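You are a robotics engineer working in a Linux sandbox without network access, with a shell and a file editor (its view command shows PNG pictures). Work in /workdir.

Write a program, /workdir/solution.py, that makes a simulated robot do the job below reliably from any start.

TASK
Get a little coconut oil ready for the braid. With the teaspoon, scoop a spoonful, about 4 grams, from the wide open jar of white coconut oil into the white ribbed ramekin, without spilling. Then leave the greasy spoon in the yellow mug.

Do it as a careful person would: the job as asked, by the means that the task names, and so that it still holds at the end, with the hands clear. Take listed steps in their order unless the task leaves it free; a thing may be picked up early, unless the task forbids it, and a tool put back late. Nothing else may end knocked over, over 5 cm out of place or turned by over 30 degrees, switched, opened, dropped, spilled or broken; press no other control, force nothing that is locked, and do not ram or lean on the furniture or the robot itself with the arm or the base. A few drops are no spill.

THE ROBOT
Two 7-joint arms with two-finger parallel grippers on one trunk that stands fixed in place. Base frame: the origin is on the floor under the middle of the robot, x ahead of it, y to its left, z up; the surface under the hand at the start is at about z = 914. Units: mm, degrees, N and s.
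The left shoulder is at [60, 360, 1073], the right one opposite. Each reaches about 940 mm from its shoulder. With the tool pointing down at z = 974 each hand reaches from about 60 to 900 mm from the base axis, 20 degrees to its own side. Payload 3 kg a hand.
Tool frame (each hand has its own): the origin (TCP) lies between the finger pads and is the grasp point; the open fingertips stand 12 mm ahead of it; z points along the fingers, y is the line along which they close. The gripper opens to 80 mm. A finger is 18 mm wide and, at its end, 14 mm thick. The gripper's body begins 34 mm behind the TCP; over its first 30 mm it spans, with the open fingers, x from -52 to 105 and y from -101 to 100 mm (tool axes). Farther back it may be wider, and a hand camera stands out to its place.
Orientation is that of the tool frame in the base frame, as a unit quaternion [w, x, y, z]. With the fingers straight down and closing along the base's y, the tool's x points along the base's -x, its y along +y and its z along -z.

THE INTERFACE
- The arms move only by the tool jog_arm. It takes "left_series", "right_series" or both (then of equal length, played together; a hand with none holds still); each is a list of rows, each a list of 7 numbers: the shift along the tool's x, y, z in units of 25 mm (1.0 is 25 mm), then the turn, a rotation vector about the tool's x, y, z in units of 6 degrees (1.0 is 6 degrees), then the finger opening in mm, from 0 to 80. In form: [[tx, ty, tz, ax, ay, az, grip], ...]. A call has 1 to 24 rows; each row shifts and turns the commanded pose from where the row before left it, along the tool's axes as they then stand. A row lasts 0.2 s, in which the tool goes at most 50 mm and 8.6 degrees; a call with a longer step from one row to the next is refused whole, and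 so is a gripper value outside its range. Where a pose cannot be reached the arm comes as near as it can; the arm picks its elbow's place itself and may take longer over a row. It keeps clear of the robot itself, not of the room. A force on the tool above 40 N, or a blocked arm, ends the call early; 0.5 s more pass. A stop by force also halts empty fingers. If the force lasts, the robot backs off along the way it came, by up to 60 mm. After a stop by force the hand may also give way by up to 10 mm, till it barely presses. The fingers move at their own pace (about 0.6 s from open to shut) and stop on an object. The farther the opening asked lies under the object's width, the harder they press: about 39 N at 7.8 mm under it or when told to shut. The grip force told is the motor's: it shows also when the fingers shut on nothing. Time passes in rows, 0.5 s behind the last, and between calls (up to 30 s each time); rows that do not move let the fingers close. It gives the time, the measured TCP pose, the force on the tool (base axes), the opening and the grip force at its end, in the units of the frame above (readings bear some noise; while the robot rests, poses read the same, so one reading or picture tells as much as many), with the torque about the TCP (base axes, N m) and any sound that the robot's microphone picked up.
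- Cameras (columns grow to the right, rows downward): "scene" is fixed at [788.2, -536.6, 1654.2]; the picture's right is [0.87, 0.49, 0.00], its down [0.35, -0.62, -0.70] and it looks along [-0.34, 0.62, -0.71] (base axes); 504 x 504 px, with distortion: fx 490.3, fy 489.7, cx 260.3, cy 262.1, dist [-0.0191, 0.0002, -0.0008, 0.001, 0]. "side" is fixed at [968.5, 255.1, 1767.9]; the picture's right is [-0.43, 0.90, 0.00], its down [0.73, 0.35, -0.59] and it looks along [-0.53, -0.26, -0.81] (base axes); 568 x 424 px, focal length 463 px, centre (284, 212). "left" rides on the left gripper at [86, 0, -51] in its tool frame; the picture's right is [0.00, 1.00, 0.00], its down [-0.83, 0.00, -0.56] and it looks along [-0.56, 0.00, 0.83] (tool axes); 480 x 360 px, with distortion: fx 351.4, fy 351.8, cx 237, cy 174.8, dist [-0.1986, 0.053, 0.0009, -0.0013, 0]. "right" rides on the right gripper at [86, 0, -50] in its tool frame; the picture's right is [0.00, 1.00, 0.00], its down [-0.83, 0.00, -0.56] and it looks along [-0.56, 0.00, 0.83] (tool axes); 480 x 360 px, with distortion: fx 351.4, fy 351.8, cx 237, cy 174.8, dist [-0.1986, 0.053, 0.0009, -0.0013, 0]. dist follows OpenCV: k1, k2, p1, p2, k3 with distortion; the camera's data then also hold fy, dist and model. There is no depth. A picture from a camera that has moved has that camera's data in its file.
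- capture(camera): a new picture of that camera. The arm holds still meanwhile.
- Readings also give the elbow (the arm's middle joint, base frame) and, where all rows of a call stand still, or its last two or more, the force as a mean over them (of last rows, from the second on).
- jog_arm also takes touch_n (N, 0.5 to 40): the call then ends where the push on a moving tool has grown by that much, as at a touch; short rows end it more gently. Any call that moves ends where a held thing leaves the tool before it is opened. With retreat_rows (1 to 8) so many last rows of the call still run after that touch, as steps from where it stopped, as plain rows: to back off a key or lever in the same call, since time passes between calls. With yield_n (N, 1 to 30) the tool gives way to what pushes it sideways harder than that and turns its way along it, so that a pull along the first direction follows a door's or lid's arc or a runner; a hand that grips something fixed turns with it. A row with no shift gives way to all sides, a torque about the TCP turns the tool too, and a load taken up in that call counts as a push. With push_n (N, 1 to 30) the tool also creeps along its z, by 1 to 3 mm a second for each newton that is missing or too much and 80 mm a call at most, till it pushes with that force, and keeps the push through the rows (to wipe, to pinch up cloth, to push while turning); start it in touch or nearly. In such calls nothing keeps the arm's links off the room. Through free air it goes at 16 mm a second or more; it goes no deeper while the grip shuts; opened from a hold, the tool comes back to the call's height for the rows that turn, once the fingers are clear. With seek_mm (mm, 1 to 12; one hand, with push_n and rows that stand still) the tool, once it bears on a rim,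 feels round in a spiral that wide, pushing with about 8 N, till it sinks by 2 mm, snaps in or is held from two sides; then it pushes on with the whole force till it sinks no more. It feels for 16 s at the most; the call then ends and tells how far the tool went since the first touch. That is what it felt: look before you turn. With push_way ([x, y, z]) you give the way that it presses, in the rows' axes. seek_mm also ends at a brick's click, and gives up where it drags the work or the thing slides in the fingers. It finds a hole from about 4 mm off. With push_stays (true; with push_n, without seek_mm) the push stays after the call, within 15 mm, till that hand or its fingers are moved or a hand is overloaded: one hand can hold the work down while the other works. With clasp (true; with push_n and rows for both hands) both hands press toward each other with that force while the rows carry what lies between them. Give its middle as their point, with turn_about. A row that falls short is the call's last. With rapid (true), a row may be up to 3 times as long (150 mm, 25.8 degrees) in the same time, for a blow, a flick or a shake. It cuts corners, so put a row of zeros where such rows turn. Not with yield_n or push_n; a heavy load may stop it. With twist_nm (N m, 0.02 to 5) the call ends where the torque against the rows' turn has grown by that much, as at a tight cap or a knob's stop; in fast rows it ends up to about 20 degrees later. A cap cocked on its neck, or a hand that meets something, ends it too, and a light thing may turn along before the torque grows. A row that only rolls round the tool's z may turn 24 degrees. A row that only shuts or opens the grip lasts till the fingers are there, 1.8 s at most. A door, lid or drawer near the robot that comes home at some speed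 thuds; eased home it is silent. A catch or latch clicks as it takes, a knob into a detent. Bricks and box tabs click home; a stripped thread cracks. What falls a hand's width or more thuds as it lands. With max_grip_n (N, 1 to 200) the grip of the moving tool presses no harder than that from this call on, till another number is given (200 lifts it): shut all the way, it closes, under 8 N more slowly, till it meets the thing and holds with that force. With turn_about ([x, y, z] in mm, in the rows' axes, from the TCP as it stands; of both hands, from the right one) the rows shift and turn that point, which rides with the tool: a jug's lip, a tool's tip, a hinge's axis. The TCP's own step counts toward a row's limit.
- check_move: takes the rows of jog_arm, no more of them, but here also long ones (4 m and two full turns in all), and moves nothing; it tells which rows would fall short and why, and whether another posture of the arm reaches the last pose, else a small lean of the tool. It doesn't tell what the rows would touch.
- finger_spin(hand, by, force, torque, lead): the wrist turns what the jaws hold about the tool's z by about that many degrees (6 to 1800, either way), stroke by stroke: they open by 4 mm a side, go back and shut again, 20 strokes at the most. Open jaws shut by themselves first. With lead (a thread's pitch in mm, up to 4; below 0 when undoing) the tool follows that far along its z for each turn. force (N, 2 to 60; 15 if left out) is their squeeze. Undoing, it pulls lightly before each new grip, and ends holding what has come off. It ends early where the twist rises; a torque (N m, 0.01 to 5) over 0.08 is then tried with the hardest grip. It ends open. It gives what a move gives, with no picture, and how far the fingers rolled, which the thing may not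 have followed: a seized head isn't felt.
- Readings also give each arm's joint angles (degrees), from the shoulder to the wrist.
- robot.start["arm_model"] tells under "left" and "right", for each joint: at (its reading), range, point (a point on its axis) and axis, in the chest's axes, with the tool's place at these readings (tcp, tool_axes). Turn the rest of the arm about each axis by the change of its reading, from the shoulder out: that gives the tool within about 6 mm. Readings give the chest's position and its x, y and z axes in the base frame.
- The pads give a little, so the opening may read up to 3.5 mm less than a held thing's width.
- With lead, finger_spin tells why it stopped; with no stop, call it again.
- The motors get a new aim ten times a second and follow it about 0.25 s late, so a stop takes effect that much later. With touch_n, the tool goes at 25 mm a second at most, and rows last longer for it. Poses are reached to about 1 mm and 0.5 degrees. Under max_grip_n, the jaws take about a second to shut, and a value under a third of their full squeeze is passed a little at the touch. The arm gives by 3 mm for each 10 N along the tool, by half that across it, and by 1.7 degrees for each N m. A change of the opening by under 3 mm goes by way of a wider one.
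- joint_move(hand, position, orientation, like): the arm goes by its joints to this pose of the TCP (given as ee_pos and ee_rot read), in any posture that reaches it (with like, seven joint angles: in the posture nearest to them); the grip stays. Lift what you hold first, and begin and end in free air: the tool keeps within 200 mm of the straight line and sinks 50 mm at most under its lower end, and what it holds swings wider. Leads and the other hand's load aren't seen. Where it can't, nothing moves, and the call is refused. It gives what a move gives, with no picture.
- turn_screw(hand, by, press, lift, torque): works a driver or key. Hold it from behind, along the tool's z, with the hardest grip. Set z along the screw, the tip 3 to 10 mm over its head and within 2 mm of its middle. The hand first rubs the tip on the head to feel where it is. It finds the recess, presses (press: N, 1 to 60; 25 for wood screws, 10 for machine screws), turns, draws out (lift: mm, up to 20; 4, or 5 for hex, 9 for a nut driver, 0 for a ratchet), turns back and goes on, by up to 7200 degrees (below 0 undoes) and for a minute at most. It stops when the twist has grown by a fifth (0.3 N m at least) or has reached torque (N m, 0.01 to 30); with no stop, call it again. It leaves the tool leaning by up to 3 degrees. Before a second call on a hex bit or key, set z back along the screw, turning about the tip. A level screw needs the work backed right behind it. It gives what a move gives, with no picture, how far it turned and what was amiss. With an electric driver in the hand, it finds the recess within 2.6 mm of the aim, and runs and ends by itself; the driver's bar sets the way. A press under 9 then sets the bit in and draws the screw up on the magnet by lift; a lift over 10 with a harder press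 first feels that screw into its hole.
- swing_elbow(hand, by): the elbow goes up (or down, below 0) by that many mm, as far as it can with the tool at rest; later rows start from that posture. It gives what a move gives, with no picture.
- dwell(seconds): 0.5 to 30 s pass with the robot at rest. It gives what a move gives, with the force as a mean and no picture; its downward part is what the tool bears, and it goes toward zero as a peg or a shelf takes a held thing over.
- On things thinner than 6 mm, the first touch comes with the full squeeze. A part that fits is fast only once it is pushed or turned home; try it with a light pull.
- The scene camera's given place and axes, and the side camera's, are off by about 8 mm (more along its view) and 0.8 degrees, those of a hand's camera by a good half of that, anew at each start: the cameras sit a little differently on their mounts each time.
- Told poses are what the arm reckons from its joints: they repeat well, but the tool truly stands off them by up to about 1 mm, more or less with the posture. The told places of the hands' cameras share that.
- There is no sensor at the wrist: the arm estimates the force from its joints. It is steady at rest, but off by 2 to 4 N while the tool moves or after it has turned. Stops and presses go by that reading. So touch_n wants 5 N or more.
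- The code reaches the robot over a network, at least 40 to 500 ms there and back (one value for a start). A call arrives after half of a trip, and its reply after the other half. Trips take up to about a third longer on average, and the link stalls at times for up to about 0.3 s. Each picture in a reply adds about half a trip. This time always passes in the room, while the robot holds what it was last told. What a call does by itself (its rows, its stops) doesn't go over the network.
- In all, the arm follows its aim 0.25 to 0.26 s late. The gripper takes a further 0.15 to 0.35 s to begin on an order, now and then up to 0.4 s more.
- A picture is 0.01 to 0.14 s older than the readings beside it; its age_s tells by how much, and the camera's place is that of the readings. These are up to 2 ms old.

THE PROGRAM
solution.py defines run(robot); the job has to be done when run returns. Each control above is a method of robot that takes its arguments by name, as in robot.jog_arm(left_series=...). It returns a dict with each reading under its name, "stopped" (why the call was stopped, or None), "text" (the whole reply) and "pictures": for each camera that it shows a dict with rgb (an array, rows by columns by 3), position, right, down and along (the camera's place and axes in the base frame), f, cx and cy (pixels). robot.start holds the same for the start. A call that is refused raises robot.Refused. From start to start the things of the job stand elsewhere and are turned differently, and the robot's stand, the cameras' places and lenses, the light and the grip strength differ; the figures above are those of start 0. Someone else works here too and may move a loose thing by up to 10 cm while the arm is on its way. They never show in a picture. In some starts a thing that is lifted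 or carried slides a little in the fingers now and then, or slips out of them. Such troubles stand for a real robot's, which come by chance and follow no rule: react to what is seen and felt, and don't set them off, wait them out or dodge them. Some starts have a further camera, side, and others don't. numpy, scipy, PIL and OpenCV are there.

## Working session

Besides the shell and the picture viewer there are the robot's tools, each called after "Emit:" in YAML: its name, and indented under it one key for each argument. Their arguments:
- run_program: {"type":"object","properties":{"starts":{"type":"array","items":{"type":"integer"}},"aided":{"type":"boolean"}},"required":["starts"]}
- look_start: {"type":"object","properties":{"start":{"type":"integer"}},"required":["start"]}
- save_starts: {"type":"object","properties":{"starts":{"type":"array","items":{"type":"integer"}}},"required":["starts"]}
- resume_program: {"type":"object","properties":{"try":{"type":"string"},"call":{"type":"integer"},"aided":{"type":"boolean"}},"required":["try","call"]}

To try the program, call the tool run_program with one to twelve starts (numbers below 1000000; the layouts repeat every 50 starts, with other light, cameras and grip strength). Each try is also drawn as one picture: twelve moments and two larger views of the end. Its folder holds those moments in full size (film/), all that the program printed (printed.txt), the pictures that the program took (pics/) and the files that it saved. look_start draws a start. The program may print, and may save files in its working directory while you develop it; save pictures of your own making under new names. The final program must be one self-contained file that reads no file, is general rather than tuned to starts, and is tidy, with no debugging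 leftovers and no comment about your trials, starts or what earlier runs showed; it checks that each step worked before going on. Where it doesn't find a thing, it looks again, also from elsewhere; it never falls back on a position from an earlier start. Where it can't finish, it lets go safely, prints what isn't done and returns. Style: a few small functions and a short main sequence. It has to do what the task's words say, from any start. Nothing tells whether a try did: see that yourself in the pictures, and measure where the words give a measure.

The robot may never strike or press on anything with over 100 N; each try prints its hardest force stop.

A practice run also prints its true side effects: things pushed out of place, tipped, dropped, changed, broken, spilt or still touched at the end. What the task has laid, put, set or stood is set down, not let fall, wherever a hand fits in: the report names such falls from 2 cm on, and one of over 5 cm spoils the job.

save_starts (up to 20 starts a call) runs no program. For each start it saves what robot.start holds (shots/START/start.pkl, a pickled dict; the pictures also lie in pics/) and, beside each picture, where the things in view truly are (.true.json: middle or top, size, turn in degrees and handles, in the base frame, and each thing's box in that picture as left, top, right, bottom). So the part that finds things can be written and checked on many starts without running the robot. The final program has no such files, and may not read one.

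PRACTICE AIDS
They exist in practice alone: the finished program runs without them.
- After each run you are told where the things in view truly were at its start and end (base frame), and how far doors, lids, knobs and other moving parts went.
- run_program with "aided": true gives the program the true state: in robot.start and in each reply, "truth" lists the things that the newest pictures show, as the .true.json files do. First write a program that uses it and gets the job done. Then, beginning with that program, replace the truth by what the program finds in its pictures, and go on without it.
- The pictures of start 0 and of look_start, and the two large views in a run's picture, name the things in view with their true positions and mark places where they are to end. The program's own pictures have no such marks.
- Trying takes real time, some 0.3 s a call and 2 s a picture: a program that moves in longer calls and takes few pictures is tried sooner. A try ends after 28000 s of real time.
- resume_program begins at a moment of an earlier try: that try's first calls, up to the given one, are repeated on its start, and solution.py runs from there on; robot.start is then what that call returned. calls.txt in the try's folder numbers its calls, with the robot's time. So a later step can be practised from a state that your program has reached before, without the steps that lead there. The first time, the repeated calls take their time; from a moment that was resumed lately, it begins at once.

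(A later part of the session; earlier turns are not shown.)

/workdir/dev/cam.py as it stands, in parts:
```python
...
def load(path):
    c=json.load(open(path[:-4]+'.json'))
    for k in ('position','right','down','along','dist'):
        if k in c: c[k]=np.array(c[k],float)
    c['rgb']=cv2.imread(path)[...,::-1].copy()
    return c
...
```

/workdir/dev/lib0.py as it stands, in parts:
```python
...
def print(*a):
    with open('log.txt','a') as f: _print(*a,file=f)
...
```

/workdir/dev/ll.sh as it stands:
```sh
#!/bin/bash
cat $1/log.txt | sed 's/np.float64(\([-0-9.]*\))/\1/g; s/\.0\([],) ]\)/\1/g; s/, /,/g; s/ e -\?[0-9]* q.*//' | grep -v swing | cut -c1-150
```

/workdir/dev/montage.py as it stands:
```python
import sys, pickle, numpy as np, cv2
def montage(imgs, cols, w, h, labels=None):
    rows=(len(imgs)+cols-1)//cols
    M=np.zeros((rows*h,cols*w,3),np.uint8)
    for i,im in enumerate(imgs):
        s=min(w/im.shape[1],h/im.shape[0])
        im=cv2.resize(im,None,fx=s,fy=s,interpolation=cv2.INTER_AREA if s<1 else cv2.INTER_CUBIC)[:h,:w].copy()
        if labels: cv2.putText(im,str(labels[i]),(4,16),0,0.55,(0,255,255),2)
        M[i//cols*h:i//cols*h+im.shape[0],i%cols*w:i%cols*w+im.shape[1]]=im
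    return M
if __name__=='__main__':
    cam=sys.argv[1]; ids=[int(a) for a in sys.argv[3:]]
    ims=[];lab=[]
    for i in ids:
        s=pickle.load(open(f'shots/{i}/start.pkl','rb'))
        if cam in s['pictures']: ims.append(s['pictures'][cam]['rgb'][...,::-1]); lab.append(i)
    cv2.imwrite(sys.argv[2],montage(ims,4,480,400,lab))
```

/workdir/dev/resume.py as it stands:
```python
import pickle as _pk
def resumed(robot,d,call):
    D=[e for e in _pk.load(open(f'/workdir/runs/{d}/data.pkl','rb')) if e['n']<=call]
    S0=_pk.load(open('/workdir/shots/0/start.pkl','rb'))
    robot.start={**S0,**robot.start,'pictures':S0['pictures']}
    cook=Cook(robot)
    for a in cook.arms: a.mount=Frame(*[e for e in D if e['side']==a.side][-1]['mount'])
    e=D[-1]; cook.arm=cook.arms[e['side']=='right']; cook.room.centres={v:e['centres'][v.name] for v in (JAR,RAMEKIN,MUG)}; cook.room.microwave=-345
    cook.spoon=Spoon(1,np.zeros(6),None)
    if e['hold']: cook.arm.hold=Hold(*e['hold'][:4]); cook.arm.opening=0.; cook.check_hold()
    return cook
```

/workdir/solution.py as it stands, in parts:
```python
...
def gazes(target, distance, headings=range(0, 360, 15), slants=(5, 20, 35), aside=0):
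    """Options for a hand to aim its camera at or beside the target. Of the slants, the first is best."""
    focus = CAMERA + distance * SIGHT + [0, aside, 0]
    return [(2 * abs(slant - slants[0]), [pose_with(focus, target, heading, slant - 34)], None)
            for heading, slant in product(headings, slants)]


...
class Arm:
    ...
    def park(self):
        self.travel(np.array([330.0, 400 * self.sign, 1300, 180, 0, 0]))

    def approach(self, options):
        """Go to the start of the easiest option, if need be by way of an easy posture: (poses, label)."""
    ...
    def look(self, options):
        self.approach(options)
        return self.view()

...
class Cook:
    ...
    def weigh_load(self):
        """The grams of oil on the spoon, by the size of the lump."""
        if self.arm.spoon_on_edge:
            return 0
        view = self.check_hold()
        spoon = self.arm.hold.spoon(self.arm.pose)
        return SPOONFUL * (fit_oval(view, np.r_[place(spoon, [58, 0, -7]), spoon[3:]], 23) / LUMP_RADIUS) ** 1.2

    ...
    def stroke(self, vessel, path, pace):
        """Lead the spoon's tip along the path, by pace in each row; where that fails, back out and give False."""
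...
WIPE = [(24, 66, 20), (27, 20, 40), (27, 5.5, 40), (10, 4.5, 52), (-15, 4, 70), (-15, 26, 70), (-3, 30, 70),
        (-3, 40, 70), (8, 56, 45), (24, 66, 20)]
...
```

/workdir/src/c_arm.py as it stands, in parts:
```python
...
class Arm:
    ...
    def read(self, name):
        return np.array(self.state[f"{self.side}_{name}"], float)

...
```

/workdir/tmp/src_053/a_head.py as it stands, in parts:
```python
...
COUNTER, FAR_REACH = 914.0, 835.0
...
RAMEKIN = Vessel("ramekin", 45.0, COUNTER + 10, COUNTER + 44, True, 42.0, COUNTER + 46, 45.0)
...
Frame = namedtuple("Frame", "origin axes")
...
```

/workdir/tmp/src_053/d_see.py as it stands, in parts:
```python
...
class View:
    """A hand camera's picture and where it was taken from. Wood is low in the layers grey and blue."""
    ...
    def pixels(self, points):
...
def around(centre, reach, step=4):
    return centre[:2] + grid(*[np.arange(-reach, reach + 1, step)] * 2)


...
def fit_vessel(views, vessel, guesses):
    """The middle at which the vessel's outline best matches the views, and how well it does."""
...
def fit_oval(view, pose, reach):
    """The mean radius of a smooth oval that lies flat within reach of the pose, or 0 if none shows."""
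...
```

View /workdir/tmp/e.png

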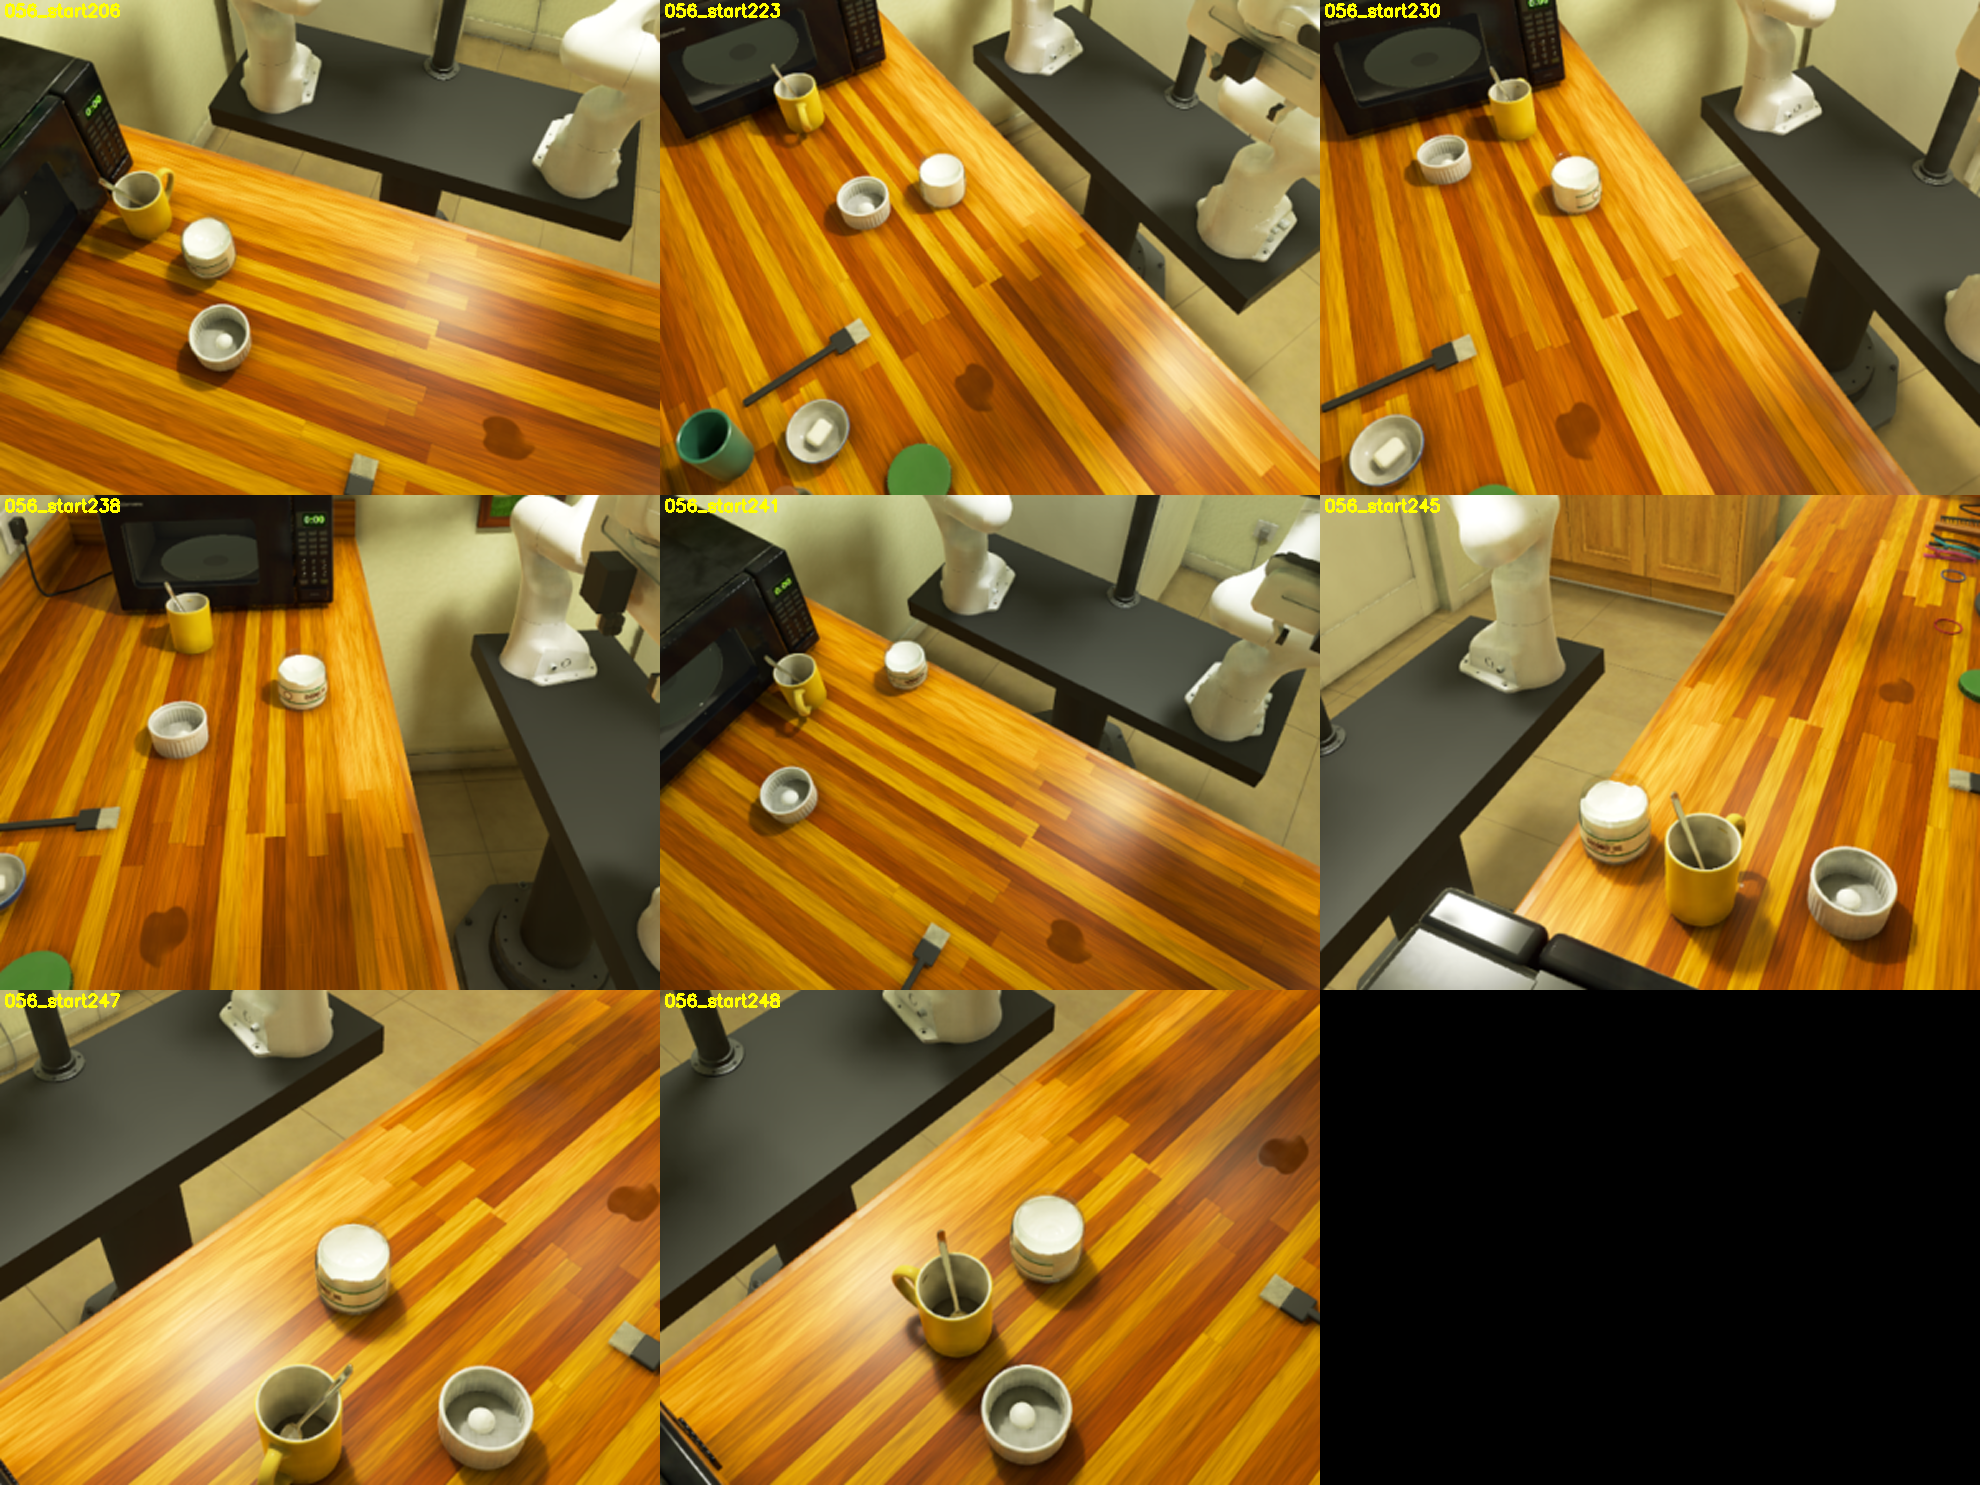

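```bash
cd /workdir && cat > dev/pk.py <<'EOF'
import sys,glob,cv2,pickle
sys.path.insert(0,'dev')
from montage import montage
exec(''.join(open(f).read() for f in sorted(glob.glob('src/*.py'))))
ims=[];lab=[]
for d in sorted(sum((glob.glob(f'runs/{a}*') for a in sys.argv[1:]),[])):
    D=pickle.load(open(d+'/data.pkl','rb'))
    e=[e for e in D if e['tag']=='locate_ramekin'][-1]
    tool=Frame(e['pos'],Rotation.from_quat(np.roll(e['rot'],-1)).as_matrix())
    v=View(e['pic'],tool,Frame(*e['mount']))
    c=fit_vessel([v],RAMEKIN,around(e['centres']['ramekin'],20,2))[0]
    r=fit_oval(v,np.r_[c,COUNTER+8,0,0,0],32)
    u,w=v.pixels(np.r_[c,COUNTER+25]).astype(int)
    im=cv2.copyMakeBorder(e['pic']['rgb'][...,::-1],130,130,130,130,0)[w:w+260,u:u+260]
    ims.append(im); lab.append(f'{d[14:]} r={r:.1f}'); print(d,round(r,1),open(d+'/printed.txt').read().split('\n')[0])
cv2.imwrite('tmp/m.png',montage(ims,5,300,300,lab))
EOF
python dev/pk.py 056
```

```text
runs/056_start206 11.2 The spoon carries about 4.0 g of oil.
runs/056_start223 12.5 The spoon carries about 4.0 g of oil.
runs/056_start230 13.5 The spoon carries about 4.2 g of oil.
runs/056_start238 12.3 The spoon carries about 4.0 g of oil.
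runs/056_start241 14.5 The spoon carries about 3.7 g of oil.
runs/056_start245 12.7 The spoon carries about 3.5 g of oil.
runs/056_start247 13.7 The spoon carries about 4.2 g of oil.
runs/056_start248 13.7 The spoon carries about 4.4 g of oil.
```

View /workdir/tmp/m.png

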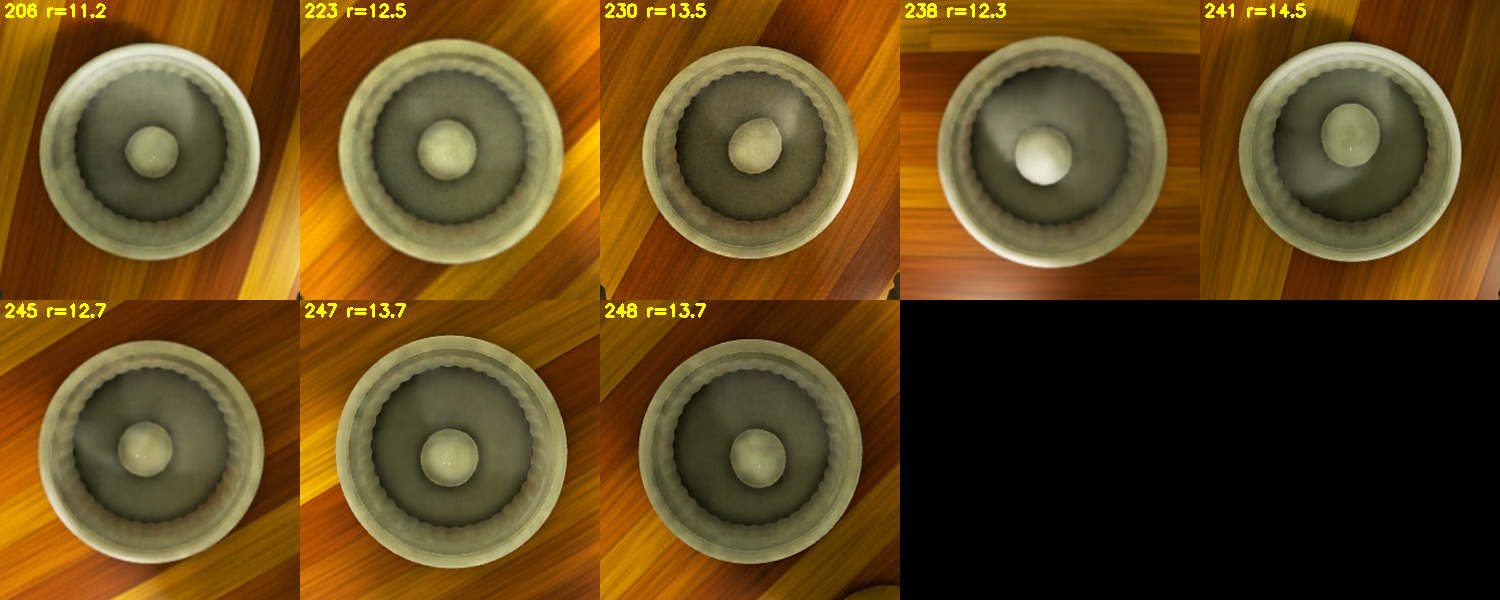

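```bash
cd /workdir && head -50 dev/dm.py dev/dw.py dev/dz.py | cut -c1-220; python - <<'EOF'
import pickle
D=pickle.load(open('/workdir/runs/055_start48/data.pkl','rb'))
for k in ('oil dish','coconut oil jar','teaspoon'): print(D[-1]['truth'][k])
print(list(D[-1]['truth']))
EOF
```

```text
==> dev/dm.py <==
import sys,cv2,pickle,glob
sys.path.insert(0,'dev')
from montage import montage
cols=int(sys.argv[1]); sc=float(sys.argv[2]); tags=sys.argv[3].split(','); ims=[];lab=[]
for d in sys.argv[4:]:
    for e in pickle.load(open(d+'/data.pkl','rb')):
        if e['tag'] in tags or tags==['all']: ims.append(e['pic']['rgb'][...,::-1]); lab.append(d.split('/')[1].replace('start','')+' '+e['tag'])
cv2.imwrite('tmp/m.png',montage(ims,cols,int(480*sc),int(360*sc),lab))

==> dev/dw.py <==
import sys,cv2,pickle
sys.path.insert(0,'dev')
from montage import montage
ims=[];lab=[]
for d in sys.argv[1:]:
    E=[e for e in pickle.load(open(d+'/data.pkl','rb')) if e['tag']=='check_hold']
    for i,e in enumerate(E):
        if i%5>=2: x=20 if i%5==4 else 160; y=70 if i%5==4 else 10; ims.append(e['pic']['rgb'][y:y+220,x:x+170,::-1]); lab.append(d[-3:]+f" t{i//5} {e['n']}")
cv2.imwrite('tmp/m.png',montage(ims,9,170,220,lab))

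==> dev/dz.py <==
import sys,cv2,pickle
sys.path.insert(0,'dev')
from montage import montage
cols=int(sys.argv[1]); sc=float(sys.argv[2]); ims=[];lab=[]
for a in sys.argv[3:]:
    d,r=a.split(':'); R=[[int(x) for x in p.split('-')] for p in r.split(',')]; d='runs/'+d.replace('_','_start')
    for e in pickle.load(open(d+'/data.pkl','rb')):
        if any(p[0]<=e['n']<=p[-1] for p in R) and e['hold']: ims.append(e['pic']['rgb'][10:210,160:320,::-1]); lab.append(a.split(':')[0]+f" {e['n']}")
cv2.imwrite('tmp/m.png',montage(ims,cols,int(160*sc),int(200*sc),lab))
{'name': 'oil dish', 'centre': [679.0, -149.0, 937.0], 'size': [90.0, 88.0, 46.0], 'yaw': -17.0, 'tilt': 0, 'foot_top_z': [914.0, 960.0]}
{'name': 'coconut oil jar', 'centre': [557.0, 18.0, 954.0], 'size': [84.0, 84.0, 80.0], 'yaw': -64.0, 'tilt': 0, 'foot_top_z': [914.0, 994.0]}
{'name': 'teaspoon', 'centre': [540.0, -116.0, 980.0], 'size': [140.0, 29.0, 14.0], 'yaw': -32.0, 'tilt': 59, 'foot_top_z': [915.0, 1044.0], 'handles': [[531.0, -110.0, 996.0]]}
['teaspoon', 'coconut oil jar', 'oil dish', 'mug', 'oil brush', 'coconut oil lump', 'melting dish', 'coconut oil lid', 'popcorn key', 'door release button', 'microwave', 'microwave door', 'oil bottle cap', 'potato key', 'pizza key', 'plate key', 'veg key', 'soften key', 'melt key', 'thirty second key', 'one minute key', 'two key', 'three key', 'six key', 'brush pot', 'coconut oil bottle', 'dial', 'kitchen timer', 'elastic hair tie', 'glass turntable']
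```

```bash
cd /workdir && grep -l -E "0\.92|gram|vol" dev/*.py | xargs ls -la; for f in $(grep -l -E "0\.92" dev/t*.py | tail -3); do echo "## $f"; cat $f | cut -c1-250; done
```

```text
total 92
drwxr-xr-x   9 agent agent  4096 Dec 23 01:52 .
drwxr-xr-x  22 root  root   4096 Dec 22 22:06 ..
drwxr-xr-x   2 agent agent  4096 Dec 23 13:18 dev
drwxr-xr-x   2 agent agent  4096 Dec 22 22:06 pics
drwxr-xr-x 143 agent agent  4096 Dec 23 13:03 runs
drwxr-xr-x  52 agent agent  4096 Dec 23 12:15 shots
-rw-r--r--   1 agent agent 55187 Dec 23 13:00 solution.py
drwxr-xr-x   2 agent agent  4096 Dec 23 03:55 src
drwxr-xr-x   3 agent agent  4096 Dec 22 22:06 start0
drwxr-xr-x   6 agent agent  4096 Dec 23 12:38 tmp
```

```bash
cd /workdir && grep -l -E "np\.pi|4/3|ellips" dev/*.py; cat > dev/pk2.py <<'EOF'
import sys,glob,cv2,pickle
sys.path.insert(0,'dev')
from montage import montage
exec(''.join(open(f).read() for f in sorted(glob.glob('src/*.py'))))
ims=[];lab=[]
for d in sorted(sum((glob.glob(f'runs/{a}*') for a in sys.argv[1:]),[])):
    D=pickle.load(open(d+'/data.pkl','rb'))
    i=[i for i,e in enumerate(D) if e['tag']=='locate_ramekin'][-1]
    H=[e for e in D if e['tag']=='check_hold']
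    for e in H[-4:-1]: ims.append(e['pic']['rgb'][10:170,160:320,::-1]); lab.append(f"{d[14:]} {e['n']}")
    for e in D[i:i+2]:
        tool=Frame(e['pos'],Rotation.from_quat(np.roll(e['rot'],-1)).as_matrix())
        v=View(e['pic'],tool,Frame(*e['mount']))
        u,w=v.pixels(np.r_[e['centres']['ramekin'],COUNTER+12]).astype(int)
        im=cv2.copyMakeBorder(e['pic']['rgb'][...,::-1],70,70,70,70,0)[w:w+140,u:u+140]
        ims.append(im); lab.append(f'{d[14:]}')
cv2.imwrite('tmp/m.png',montage(ims,10,195,195,lab))
EOF
python dev/pk2.py 056
```

```text
(no output)
```

View /workdir/tmp/m.png

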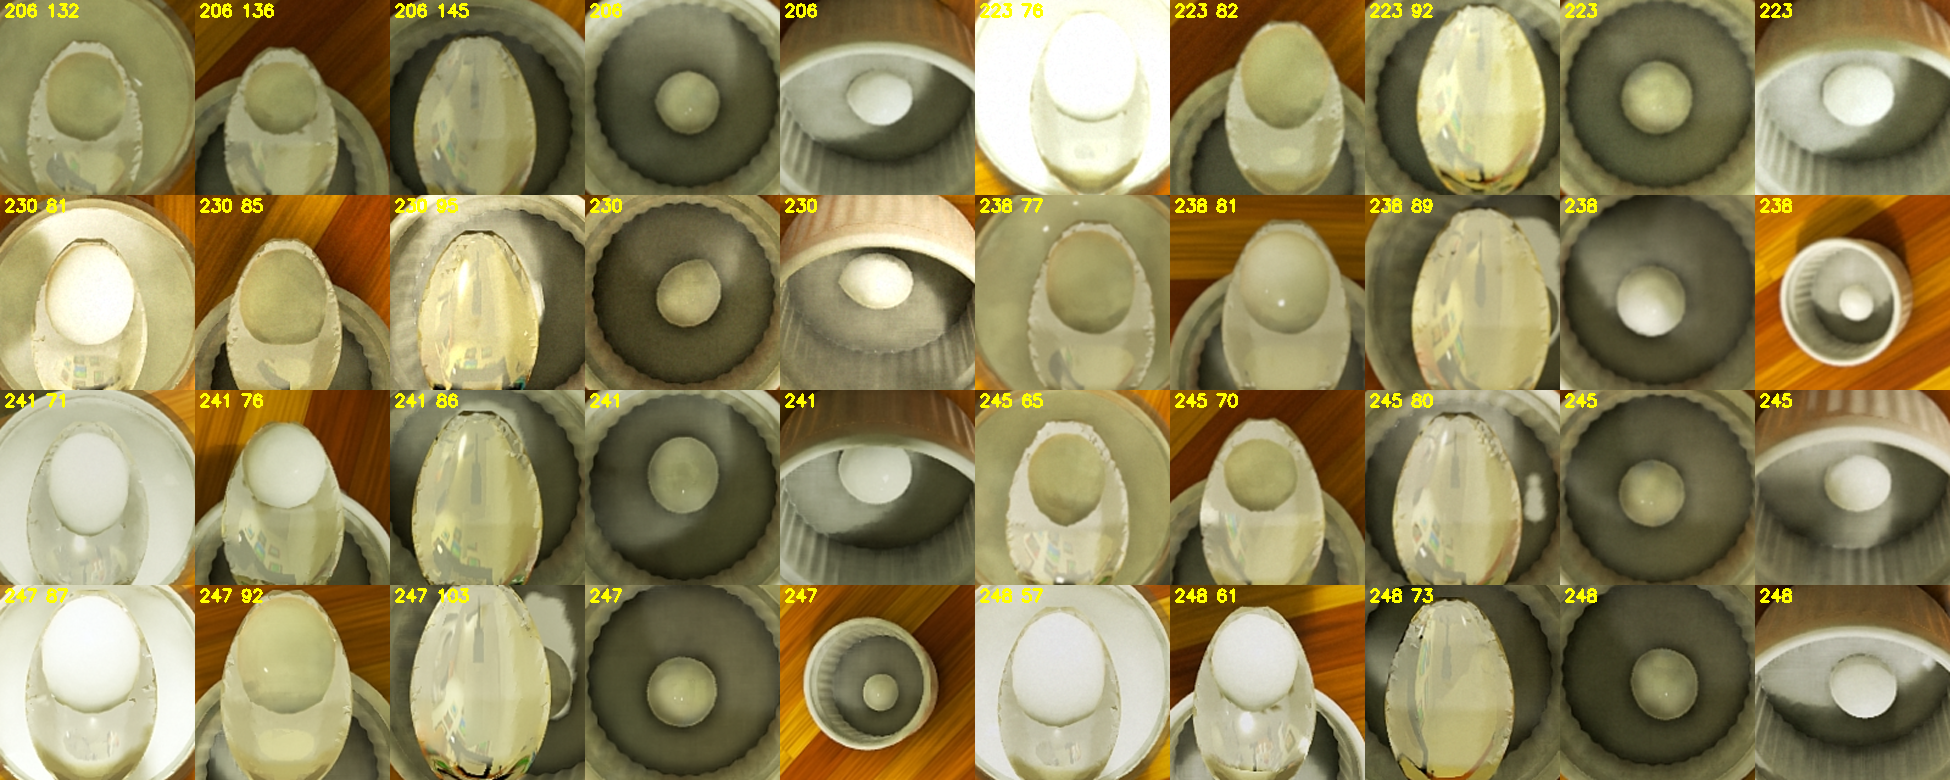

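```bash
cd /workdir && ls -lat dev/e*.py dev/x*.py dev/r?.py dev/mklump.py dev/flip.py | awk '{print $6,$7,$8,$9,$5}'; for f in dev/x1.py dev/x2.py dev/x3.py dev/r1.py dev/r2.py dev/r3.py dev/r4.py dev/e15.py dev/e14.py; do echo "## $f"; head -c 1300 $f; done
```

```text
Dec 23 12:44 dev/r6.py 495
Dec 23 10:33 dev/r5.py 177
Dec 23 08:59 dev/r4.py 495
Dec 23 07:46 dev/ends.py 389
Dec 23 06:43 dev/r3.py 243
Dec 23 06:26 dev/r2.py 762
Dec 23 06:15 dev/r1.py 204
Dec 23 05:21 dev/e14.py 372
Dec 23 04:37 dev/e15.py 1184
Dec 23 02:40 dev/e13.py 1157
Dec 23 01:41 dev/x3.py 144
Dec 23 01:39 dev/mklump.py 461
Dec 23 01:00 dev/x2.py 798
Dec 23 00:50 dev/x1.py 850
Dec 23 00:42 dev/flip.py 666
Dec 23 00:21 dev/ed.py 432
Dec 22 23:51 dev/e12.py 4942
Dec 22 23:48 dev/e11.py 1953
Dec 22 23:45 dev/e10.py 665
Dec 22 23:34 dev/e9.py 514
Dec 22 23:29 dev/e8.py 755
Dec 22 23:14 dev/e7.py 689
Dec 22 23:02 dev/e6.py 663
Dec 22 22:49 dev/e5.py 994
Dec 22 22:46 dev/e2.py 1074
Dec 22 22:25 dev/e4.py 1183
Dec 22 22:19 dev/e3.py 240
Dec 22 22:13 dev/e1.py 1102
## dev/x1.py
def side_view(cook):
    arm=cook.arm; other=cook.arms[arm.sign>0]; sp=arm.hold.spoon(arm.pose); bowl=place(sp,[52,0,-12])
    back=np.degrees(np.arctan2(*(other.shoulder[:2]-bowl[:2])[::-1]))
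    try:
        other.look_at(bowl,260,back+np.arange(-30,31,15),(75,60))
    except Trouble: log('no side view')
def serve_oil(cook):
    arm=cook.arm
    poses = cook.begin_stroke(JAR, SCOOP)
    cook.check_hold()
    arm.follow(poses[:1], step=12)
    arm.follow(poses[1:], step=4.5, turn=3.5)
    cook.check_hold()
    side_view(cook)
    sp=arm.hold.spoon(arm.pose)
    for pitch in (45,70):
        arm.follow([arm.hold.hand(pose_with(TIP,np.r_[cook.room.centres[JAR],COUNTER+105],sp[3],pitch,sp[5]))])
        cook.check_hold()
    cook.arms[arm.sign>0].view()
def run(robot):
    cook = Cook(robot)
    cook.survey()
    cook.with_spoon(serve_oil)
## dev/x2.py
def serve_oil(cook):
    arm=cook.arm
    for k in range(3):
        poses = cook.begin_stroke(JAR, SCOOP)
        arm.follow(poses[:1], step=12)
        arm.follow(poses[1:], step=4.5, turn=3.5)
        cook.check_hold()
        sp=arm.hold.spoon(arm.pose); at=np.array([560,150+50*k])
        P=[arm.hold.hand(pose_with(TIP,np.r_[at,COUNTER+z]+r*direction(sp[3]),sp[3],p)) for r,z,p in [(20,75,50),(20,17,70),(20,0,70),(-15,0,70),(-15,31,70),(0,60,15)]]
        arm.travel(P[0]); arm.follow(P[1:2],step=12); arm.follow(P[2:4],step=4); arm.follow(P[4:5],step=12); cook.check_hold(); arm.follow(P[5:]); cook.check_hold()
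    poses = cook.begin_stroke(JAR, [(0,100,60),(0,45,80)])
    arm.follow(poses,step=12)
def run(robot):
    cook = Cook(robot)
    cook.survey()
    cook.with_spoon(serve_oil)
## dev/x3.py
def run(robot):
    cook=resumed(robot,'025_start11',32)
    cook.stroke(JAR,SCOOP,PACE); robot.dwell(seconds=3); print(PACE,cook.weigh_load())
## dev/r1.py
def run(robot):
    cook=resumed(robot,'038_start166',67); cook.arm.hold=None; cook.arm.opening=80.; cook.room.microwave=-390
    cook.find_spoon()
    cook.persist(Cook.take_spoon)
    cook.check_hold()
## dev/r2.py
def drop_over(cook,vessel,shift=(0,0,0)):
    done=[]
    def step(c):
        if not done:
            done.append(1); c.locate(vessel); a=c.arm
            p=a.pose; p[:3]+=shift[0]*direction(p[3])+shift[1]*direction(p[3]+90)+[0,0,shift[2]]; a.follow([p])
            log('DROP',vessel,a.hold.spoon(a.pose))
            a.state=a.robot.jog_arm(**{a.side+'_series':[[0,0,0,0,0,0,20]]}); a.set_fingers(0)
        c.take_spoon()
    cook.persist(step)
def run(robot):
    cook=resumed(robot,'038_start160',44); cook.room.microwave=-390; cook.arm.hold=WORK_HOLD; cook.arm.opening=0.
    try:
        drop_over(cook,RAMEKIN,(0,0,-25))
        drop_over(cook,JAR,(0,0,-10))
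        cook.persist(serve_oil); cook.persist(stow_spoon)
    except Trouble as t: print(t)
## dev/r3.py
def run(robot):
    cook=resumed(robot,'041_start160',103); cook.room.microwave=-390
    try:
        cook.jolted=True; assert cook.sees_spoon_in(JAR)
        cook.persist(serve_oil); cook.persist(stow_spoon)
    except Trouble as t: print(t)
## dev/r4.py
N2=[(-3, 96, 52), (-3, 58, 56), (9, 29, 56), (22, 24, 55), (33, 29, 48), (33, 45, 35), (31, 60, 24), (28, 76, 15), (22, 98, 15)]
def run(robot):
    cook=resumed(robot,'038_start158',67); cook.room.microwave=-390
    cook.carry_to(JAR)
    for dz,pace in 3*[(0,4.4),(-2,4.4),(0,5.2),(-2,5.2),(2,5.2),(0,6)]:
        cook.stroke(JAR,np.add(N2,(0,dz,0)),pace); robot.dwell(seconds=4); g=cook.weigh_load(); h=cook.arm.hold
        print(dz,pace,round(g,1),np.round(h[:3],1))
    cook.carry_to(JAR)
## dev/e15.py
import os
def pick():
    for k in range(99):
        try: os.mkdir(f'/workdir/tmp/pick/{k}'); return k
        except FileExistsError: pass
LOW=[(24, 66, 20), (27, 20, 40), (27, 5.5, 40), (14, 4.5, 47), (-3, 4, 56), (-3, 30, 56), (10, 56, 40), (24, 66, 20)]
V=[[(10,4.5,0,WIPE),(10,2,0,WIPE),(10,2,3,WIPE),(10,4.5,3,WIPE),(10,1.2,3,WIPE),(0.5,2,0,WIPE)],
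   [(10,2,0,LOW),(10,2,3,LOW),(10,1.2,0,LOW),(0.5,2,0,LOW),(10,4.5,0,LOW),(0.5,4.5,0,LOW)]]
def serve_oil(cook):
    cook.take_spoon(); arm=cook.arm; c=cook.room.centres; r0=c[RAMEKIN]
    for (dw,pace,dz,path),spot in zip(V[pick()],[(640,-130),(650,-50),(640,30),(570,40),(500,40),(570,110)]):
        c[RAMEKIN]=r0
        cook.carry_to(JAR); cook.stroke(JAR,SCOOP,4.33); arm.robot.dwell(seconds=dw); cook.weigh_load()
        log('> wipe',dw,pace,dz,path is LOW)
        c[RAMEKIN]=np.array(spot,float); arm.approach(gazes([*spot,RAMEKIN.top],160)); cook.weigh_load()
        cook.stroke(RAMEKIN,np.add(path,(0,dz-6.5,0)),pace); cook.weigh_load()
        fl=np.r_[spot,COUNTER+1.5,0,0,0]; TAG.append('check_hold'); fit_oval(arm.look(gazes(fl[:3],200,aside=-60)),fl,32); TAG.pop()
    c[RAMEKIN]=r0
def stow_spoon(cook): pass
## dev/e14.py
def run(robot):
    cook=resumed(robot,'034_start102',108); arm=cook.arm
    cook.stroke(RAMEKIN,[(24,66,20),(5,56,45),(0,38,68)],4.5); cook.check_hold()
    for _ in range(2): robot.dwell(seconds=2); cook.check_hold()
    cook.stroke(RAMEKIN,[(0,38,68),(5,56,45),(24,66,20)],4.5); cook.check_hold()
    cook.stroke(RAMEKIN,WIPE,2); cook.check_hold(); cook.weigh_served()
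```

```bash
cd /workdir && grep -h -i -E "SPOONFUL|LUMP_RADIUS|grams|density|DOLLOP" runs/0*/solution.py | sort | uniq -c | sort -rn | cut -c1-200 | head -50
```

```text
    121 """Scoop a spoonful of coconut oil from the jar into the ramekin, then leave the spoon in the mug.
     96     to_do = {serve_oil: "a spoonful of oil in the ramekin", stow_spoon: "the spoon in the mug"}
     96     raise Trouble("the spoon does not bring up a spoonful")
     93         """The grams of oil on the spoon, by the size of the lump."""
     70 SPOONFUL, LUMP_RADIUS = 4.0, 11.3  # the grams asked for, and their size as they cling to the spoon
     70     def sees_dollop(self):
     70         return SPOONFUL * (fit_oval(view, np.r_[place(spoon, [58, 0, -7]), spoon[3:]], 23) / LUMP_RADIUS) ** 1.2
     70         """Whether a spoonful shows in the ramekin, as seen past either side of the spoon."""
     59     """Dip until the spoon carries a spoonful, and give its grams. A brisker stroke brings up more."""
     54     if cook.greasy and cook.sees_dollop():
     54         return any(0.9 < fit_oval(view, floor, 32) / LUMP_RADIUS < 1.3 for view in views)
     54         if wipe(cook) or cook.sees_dollop():
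     41             if abs(load - SPOONFUL) < 0.5 + 0.1 * attempt or unseen > 1:
     41                 pace = np.clip(pace + 0.5 * (SPOONFUL - load), 3.5, 6.5)
     40 for _n in 'survey locate find_spoon grasp lay_down check_hold press_level turn_over drag_clear serve_oil stow_spoon scoop wipe weigh let_go sees_dollop sees_spoon_in'.split():
     29             pace += 0.18 * (SPOONFUL - load)
     29             if abs(load - SPOONFUL) < 0.45 + 0.1 * attempt or not load:  # an unseen load shows in the ramekin
     20     """Dip until the spoon carries the grams wanted. A brisker stroke brings up more."""
     20         scoop(cook, SPOONFUL - served)
     17     """Dip until the spoon carries a spoonful. A brisker stroke brings up more."""
     16     served = cook.greasy and cook.sees_dollop()
     16     print("A spoonful of oil is in the ramekin.")
     16             served = wipe(cook) or cook.sees_dollop()
     16                    > 0.9 * LUMP_RADIUS for slant, aside in product((5, 12), (-60, 60)))
     14         return 4 * (radius / DOLLOP_RADIUS) ** 2.5
     14         """The grams of oil in the ramekin, by the size of the dollop as seen past one side of the spoon or the other."""
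     11 SPOONFUL = 4.0  # grams
     11 LUMP_RADIUS, DOLLOP_RADIUS = 10.7, 13.0  # of 4 g of oil, as it clings to the spoon and as it lies in the ramekin
     11         return 4 * (fit_oval(view, np.r_[place(spoon, [54, 0, -7]), spoon[3:]], 19) / LUMP_RADIUS) ** 1.6
     11         if served > 0.7 * SPOONFUL:
      9 SPOONFUL, ENOUGH = 4.0, 2.4  # grams: what is asked for, and the least that a spoonful looks like in the ramekin
      9         return SPOONFUL * (fit_oval(view, np.r_[place(spoon, [54, 0, -7]), spoon[3:]], 19) / LUMP_RADIUS) ** 1.2
      9         """Roughly the grams of oil in the ramekin, by the size of the dollop as seen past either side of the spoon."""
      9             served = SPOONFUL * (fit_oval(view, floor, 32) / DOLLOP_RADIUS) ** 2
      8 LUMP_RADIUS, DOLLOP_RADIUS = 10.4, 13.0  # of a spoonful, as it clings to the spoon and as it lies in the ramekin
      6 SPOONFUL, LEEWAY = 4.2, 1.0  # grams; a smear of it stays on the spoon
      6             pace *= np.clip(np.sqrt(SPOONFUL / max(grams, 1)), 0.8, 1.15)
      6             if abs(grams - SPOONFUL) < LEEWAY:
      6             grams = cook.weigh()
      6                 return grams
      3 LUMP_RADIUS, DOLLOP_RADIUS = 10.5, 13.0  # of 4 g of oil, as it clings to the spoon and as it lies in the ramekin
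      3 LUMP_DENSITY = 0.0034  # grams of oil in a lump, per cubed mean radius
      3     return LUMP_DENSITY * (length * width) ** 1.5 if match > 0.52 else 0.0
      3     """The grams of oil on the spoon. A lump is an egg, which shows darker than the film round it."""
      3         return 4 * (fit_oval(view, np.r_[place(spoon, [54, 0, -7]), spoon[3:]], 19) / LUMP_RADIUS) ** 2
      1 LUMP_RADIUS, DOLLOP_RADIUS = 11.3, 13.3  # of a spoonful, as it clings to the spoon and as it lies in the ramekin
```

```bash
cd /workdir && cp solution.py tmp/solution_056_dev.py && rm -rf tmp/src_056 && cp -r src tmp/src_056 && cat > dev/r7.py <<'EOF'
def run(robot):
    cook=resumed(robot,RUN,CALL); cook.room.microwave=-346; arm=cook.arm
    print('load',cook.weigh_load())
    spot=np.array(SPOT,float); cook.room.centres[RAMEKIN]=spot
    arm.approach(gazes([*spot,RAMEKIN.top],160)); print('load',cook.weigh_load())
    cook.stroke(RAMEKIN,np.add(WIPE,(0,-6.5,0)),2.2); print('load',cook.weigh_load())
    arm.park(); cook.room.centres[RAMEKIN]=np.array([900.,-300]); L=cook.arms[0]
    for slant,hs in ((5,range(0,360,15)),(60,range(45,140,15)),(70,range(45,140,15)),(78,range(45,140,15)),(72,range(140,200,15))):
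        with suppress(Trouble): L.look(gazes([*spot,COUNTER+5],200,hs,(slant,)))
EOF
mk(){ (cat src/*.py dev/resume.py; echo "RUN,CALL,SPOT='$1',$2,$3"; cat dev/r7.py dev/dbg1.py) > solution.py; }; mk 056_start206 132 "(600,20)"
```

```text
(no output)
```

Emit:
resume_program:
  try: "056_start206"
  call: 132

```text
start 206: the program ran to its end; ended at 260 s after 30 calls; force stops 0; side effects: spilled 4 ml or g; spoon is still touched; something was spilt; picture: runs/057_start206/film.png
truly, at the start (base frame, mm): teaspoon middle [576.0, 258.0, 921.0], turned -116.0 degrees; coconut oil jar middle [607.0, -233.0, 954.0], turned 48.0 degrees; oil dish middle [738.0, -149.0, 937.0], turned 68.0 degrees; mug middle [561.0, -363.0, 961.0], turned 168.0 degrees; pizza key middle [503.0, -448.0, 1092.0], slid to -0.0 (shut 0.0, open 2.0); potato key middle [524.0, -448.0, 1092.0], slid to -0.0 (shut 0.0, open 2.0); popcorn key middle [545.0, -448.0, 1092.0], slid to -0.0 (shut 0.0, open 2.0); veg key middle [503.0, -448.0, 1078.0], slid to -0.0 (shut 0.0, open 2.0); plate key middle [524.0, -448.0, 1078.0], slid to -0.0 (shut 0.0, open 2.0); drink key middle [545.0, -448.0, 1078.0], slid to -0.0 (shut 0.0, open 2.0); melt key middle [502.0, -448.0, 1064.0], slid to -0.0 (shut 0.0, open 2.0); soften key middle [524.0, -448.0, 1064.0], slid to -0.0 (shut 0.0, open 2.0); reheat key middle [545.0, -448.0, 1064.0], slid to -0.0 (shut 0.0, open 2.0); one minute key middle [502.0, -448.0, 1050.0], slid to -0.0 (shut 0.0, open 2.0); thirty second key middle [524.0, -448.0, 1050.0], slid to -0.0 (shut 0.0, open 2.0); ten second key middle [545.0, -448.0, 1050.0], slid to -0.0 (shut 0.0, open 2.0)
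truly, at the end (base frame, mm): teaspoon middle [326.0, -400.0, 1285.0], turned 179.0 degrees; coconut oil jar middle [607.0, -233.0, 954.0], turned 48.0 degrees; oil dish middle [738.0, -149.0, 937.0], turned 68.0 degrees; mug middle [561.0, -363.0, 961.0], turned 168.0 degrees; top kitchen chest drawer middle [644.0, 104.0, 784.0], slid to 0.0 (shut 0.0, open 455.0); pizza key middle [503.0, -448.0, 1092.0], slid to -0.0 (shut 0.0, open 2.0); veg key middle [503.0, -448.0, 1078.0], slid to -0.0 (shut 0.0, open 2.0); potato key middle [524.0, -448.0, 1092.0], slid to -0.0 (shut 0.0, open 2.0); melt key middle [502.0, -448.0, 1064.0], slid to -0.0 (shut 0.0, open 2.0); plate key middle [524.0, -448.0, 1078.0], slid to -0.0 (shut 0.0, open 2.0); popcorn key middle [545.0, -448.0, 1092.0], slid to -0.0 (shut 0.0, open 2.0); one minute key middle [502.0, -448.0, 1050.0], slid to -0.0 (shut 0.0, open 2.0); soften key middle [524.0, -448.0, 1064.0], slid to -0.0 (shut 0.0, open 2.0); drink key middle [545.0, -448.0, 1078.0], slid to -0.0 (shut 0.0, open 2.0); thirty second key middle [524.0, -448.0, 1050.0], slid to -0.0 (shut 0.0, open 2.0); reheat key middle [545.0, -448.0, 1064.0], slid to -0.0 (shut 0.0, open 2.0)
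truly, parts that move: pizza key slides from 0 (shut) to 2 (open) mm: -0 at the start, -0 to -0 on the way, -0 at the end; potato key slides from 0 (shut) to 2 (open) mm: -0 at the start, -0 to -0 on the way, -0 at the end; popcorn key slides from 0 (shut) to 2 (open) mm: -0 at the start, -0 to -0 on the way, -0 at the end; veg key slides from 0 (shut) to 2 (open) mm: -0 at the start, -0 to -0 on the way, -0 at the end; plate key slides from 0 (shut) to 2 (open) mm: -0 at the start, -0 to -0 on the way, -0 at the end; drink key slides from 0 (shut) to 2 (open) mm: -0 at the start, -0 to -0 on the way, -0 at the end; melt key slides from 0 (shut) to 2 (open) mm: -0 at the start, -0 to -0 on the way, -0 at the end; soften key slides from 0 (shut) to 2 (open) mm: -0 at the start, -0 to -0 on the way, -0 at the end
load 4.1031459754066635
load 3.8878731157962223
load 3.5708179243469202
```

```bash
cd /workdir && python dev/dn.py 4 1 057_206:1-40; dev/ll.sh runs/057_start206 | grep -E "lump|hold"
```

```text
> check_hold call 0
 hold (-10.46,7.86,39.81) match 0.66 mid [573.7,-196.6,1027.4] [310.1,20.6,0] None
> check_hold call 1
 hold (-10.61,7.86,40.06) match 0.66 mid [573.8,-196.7,1027.3] [310.1,20.9,0] None
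 lump 11.54 ([-1.8,1.1,12.3,10.9],0.6)
> check_hold call 4
 hold (-9.67,7.86,38.19) match 0.79 mid [583.7,36.7,1022] [315.1,9,-0.2] None
 lump 11.04 ([-0.3,1.2,11.2,10.9],0.51)
> check_hold call 12
 hold (-9.37,7.86,32.31) match 0.82 mid [568.6,47.5,996.7] [320.5,13.8,0.2] None
 lump 10.28 ([0.4,1,11.6,9.2],0.69)
```

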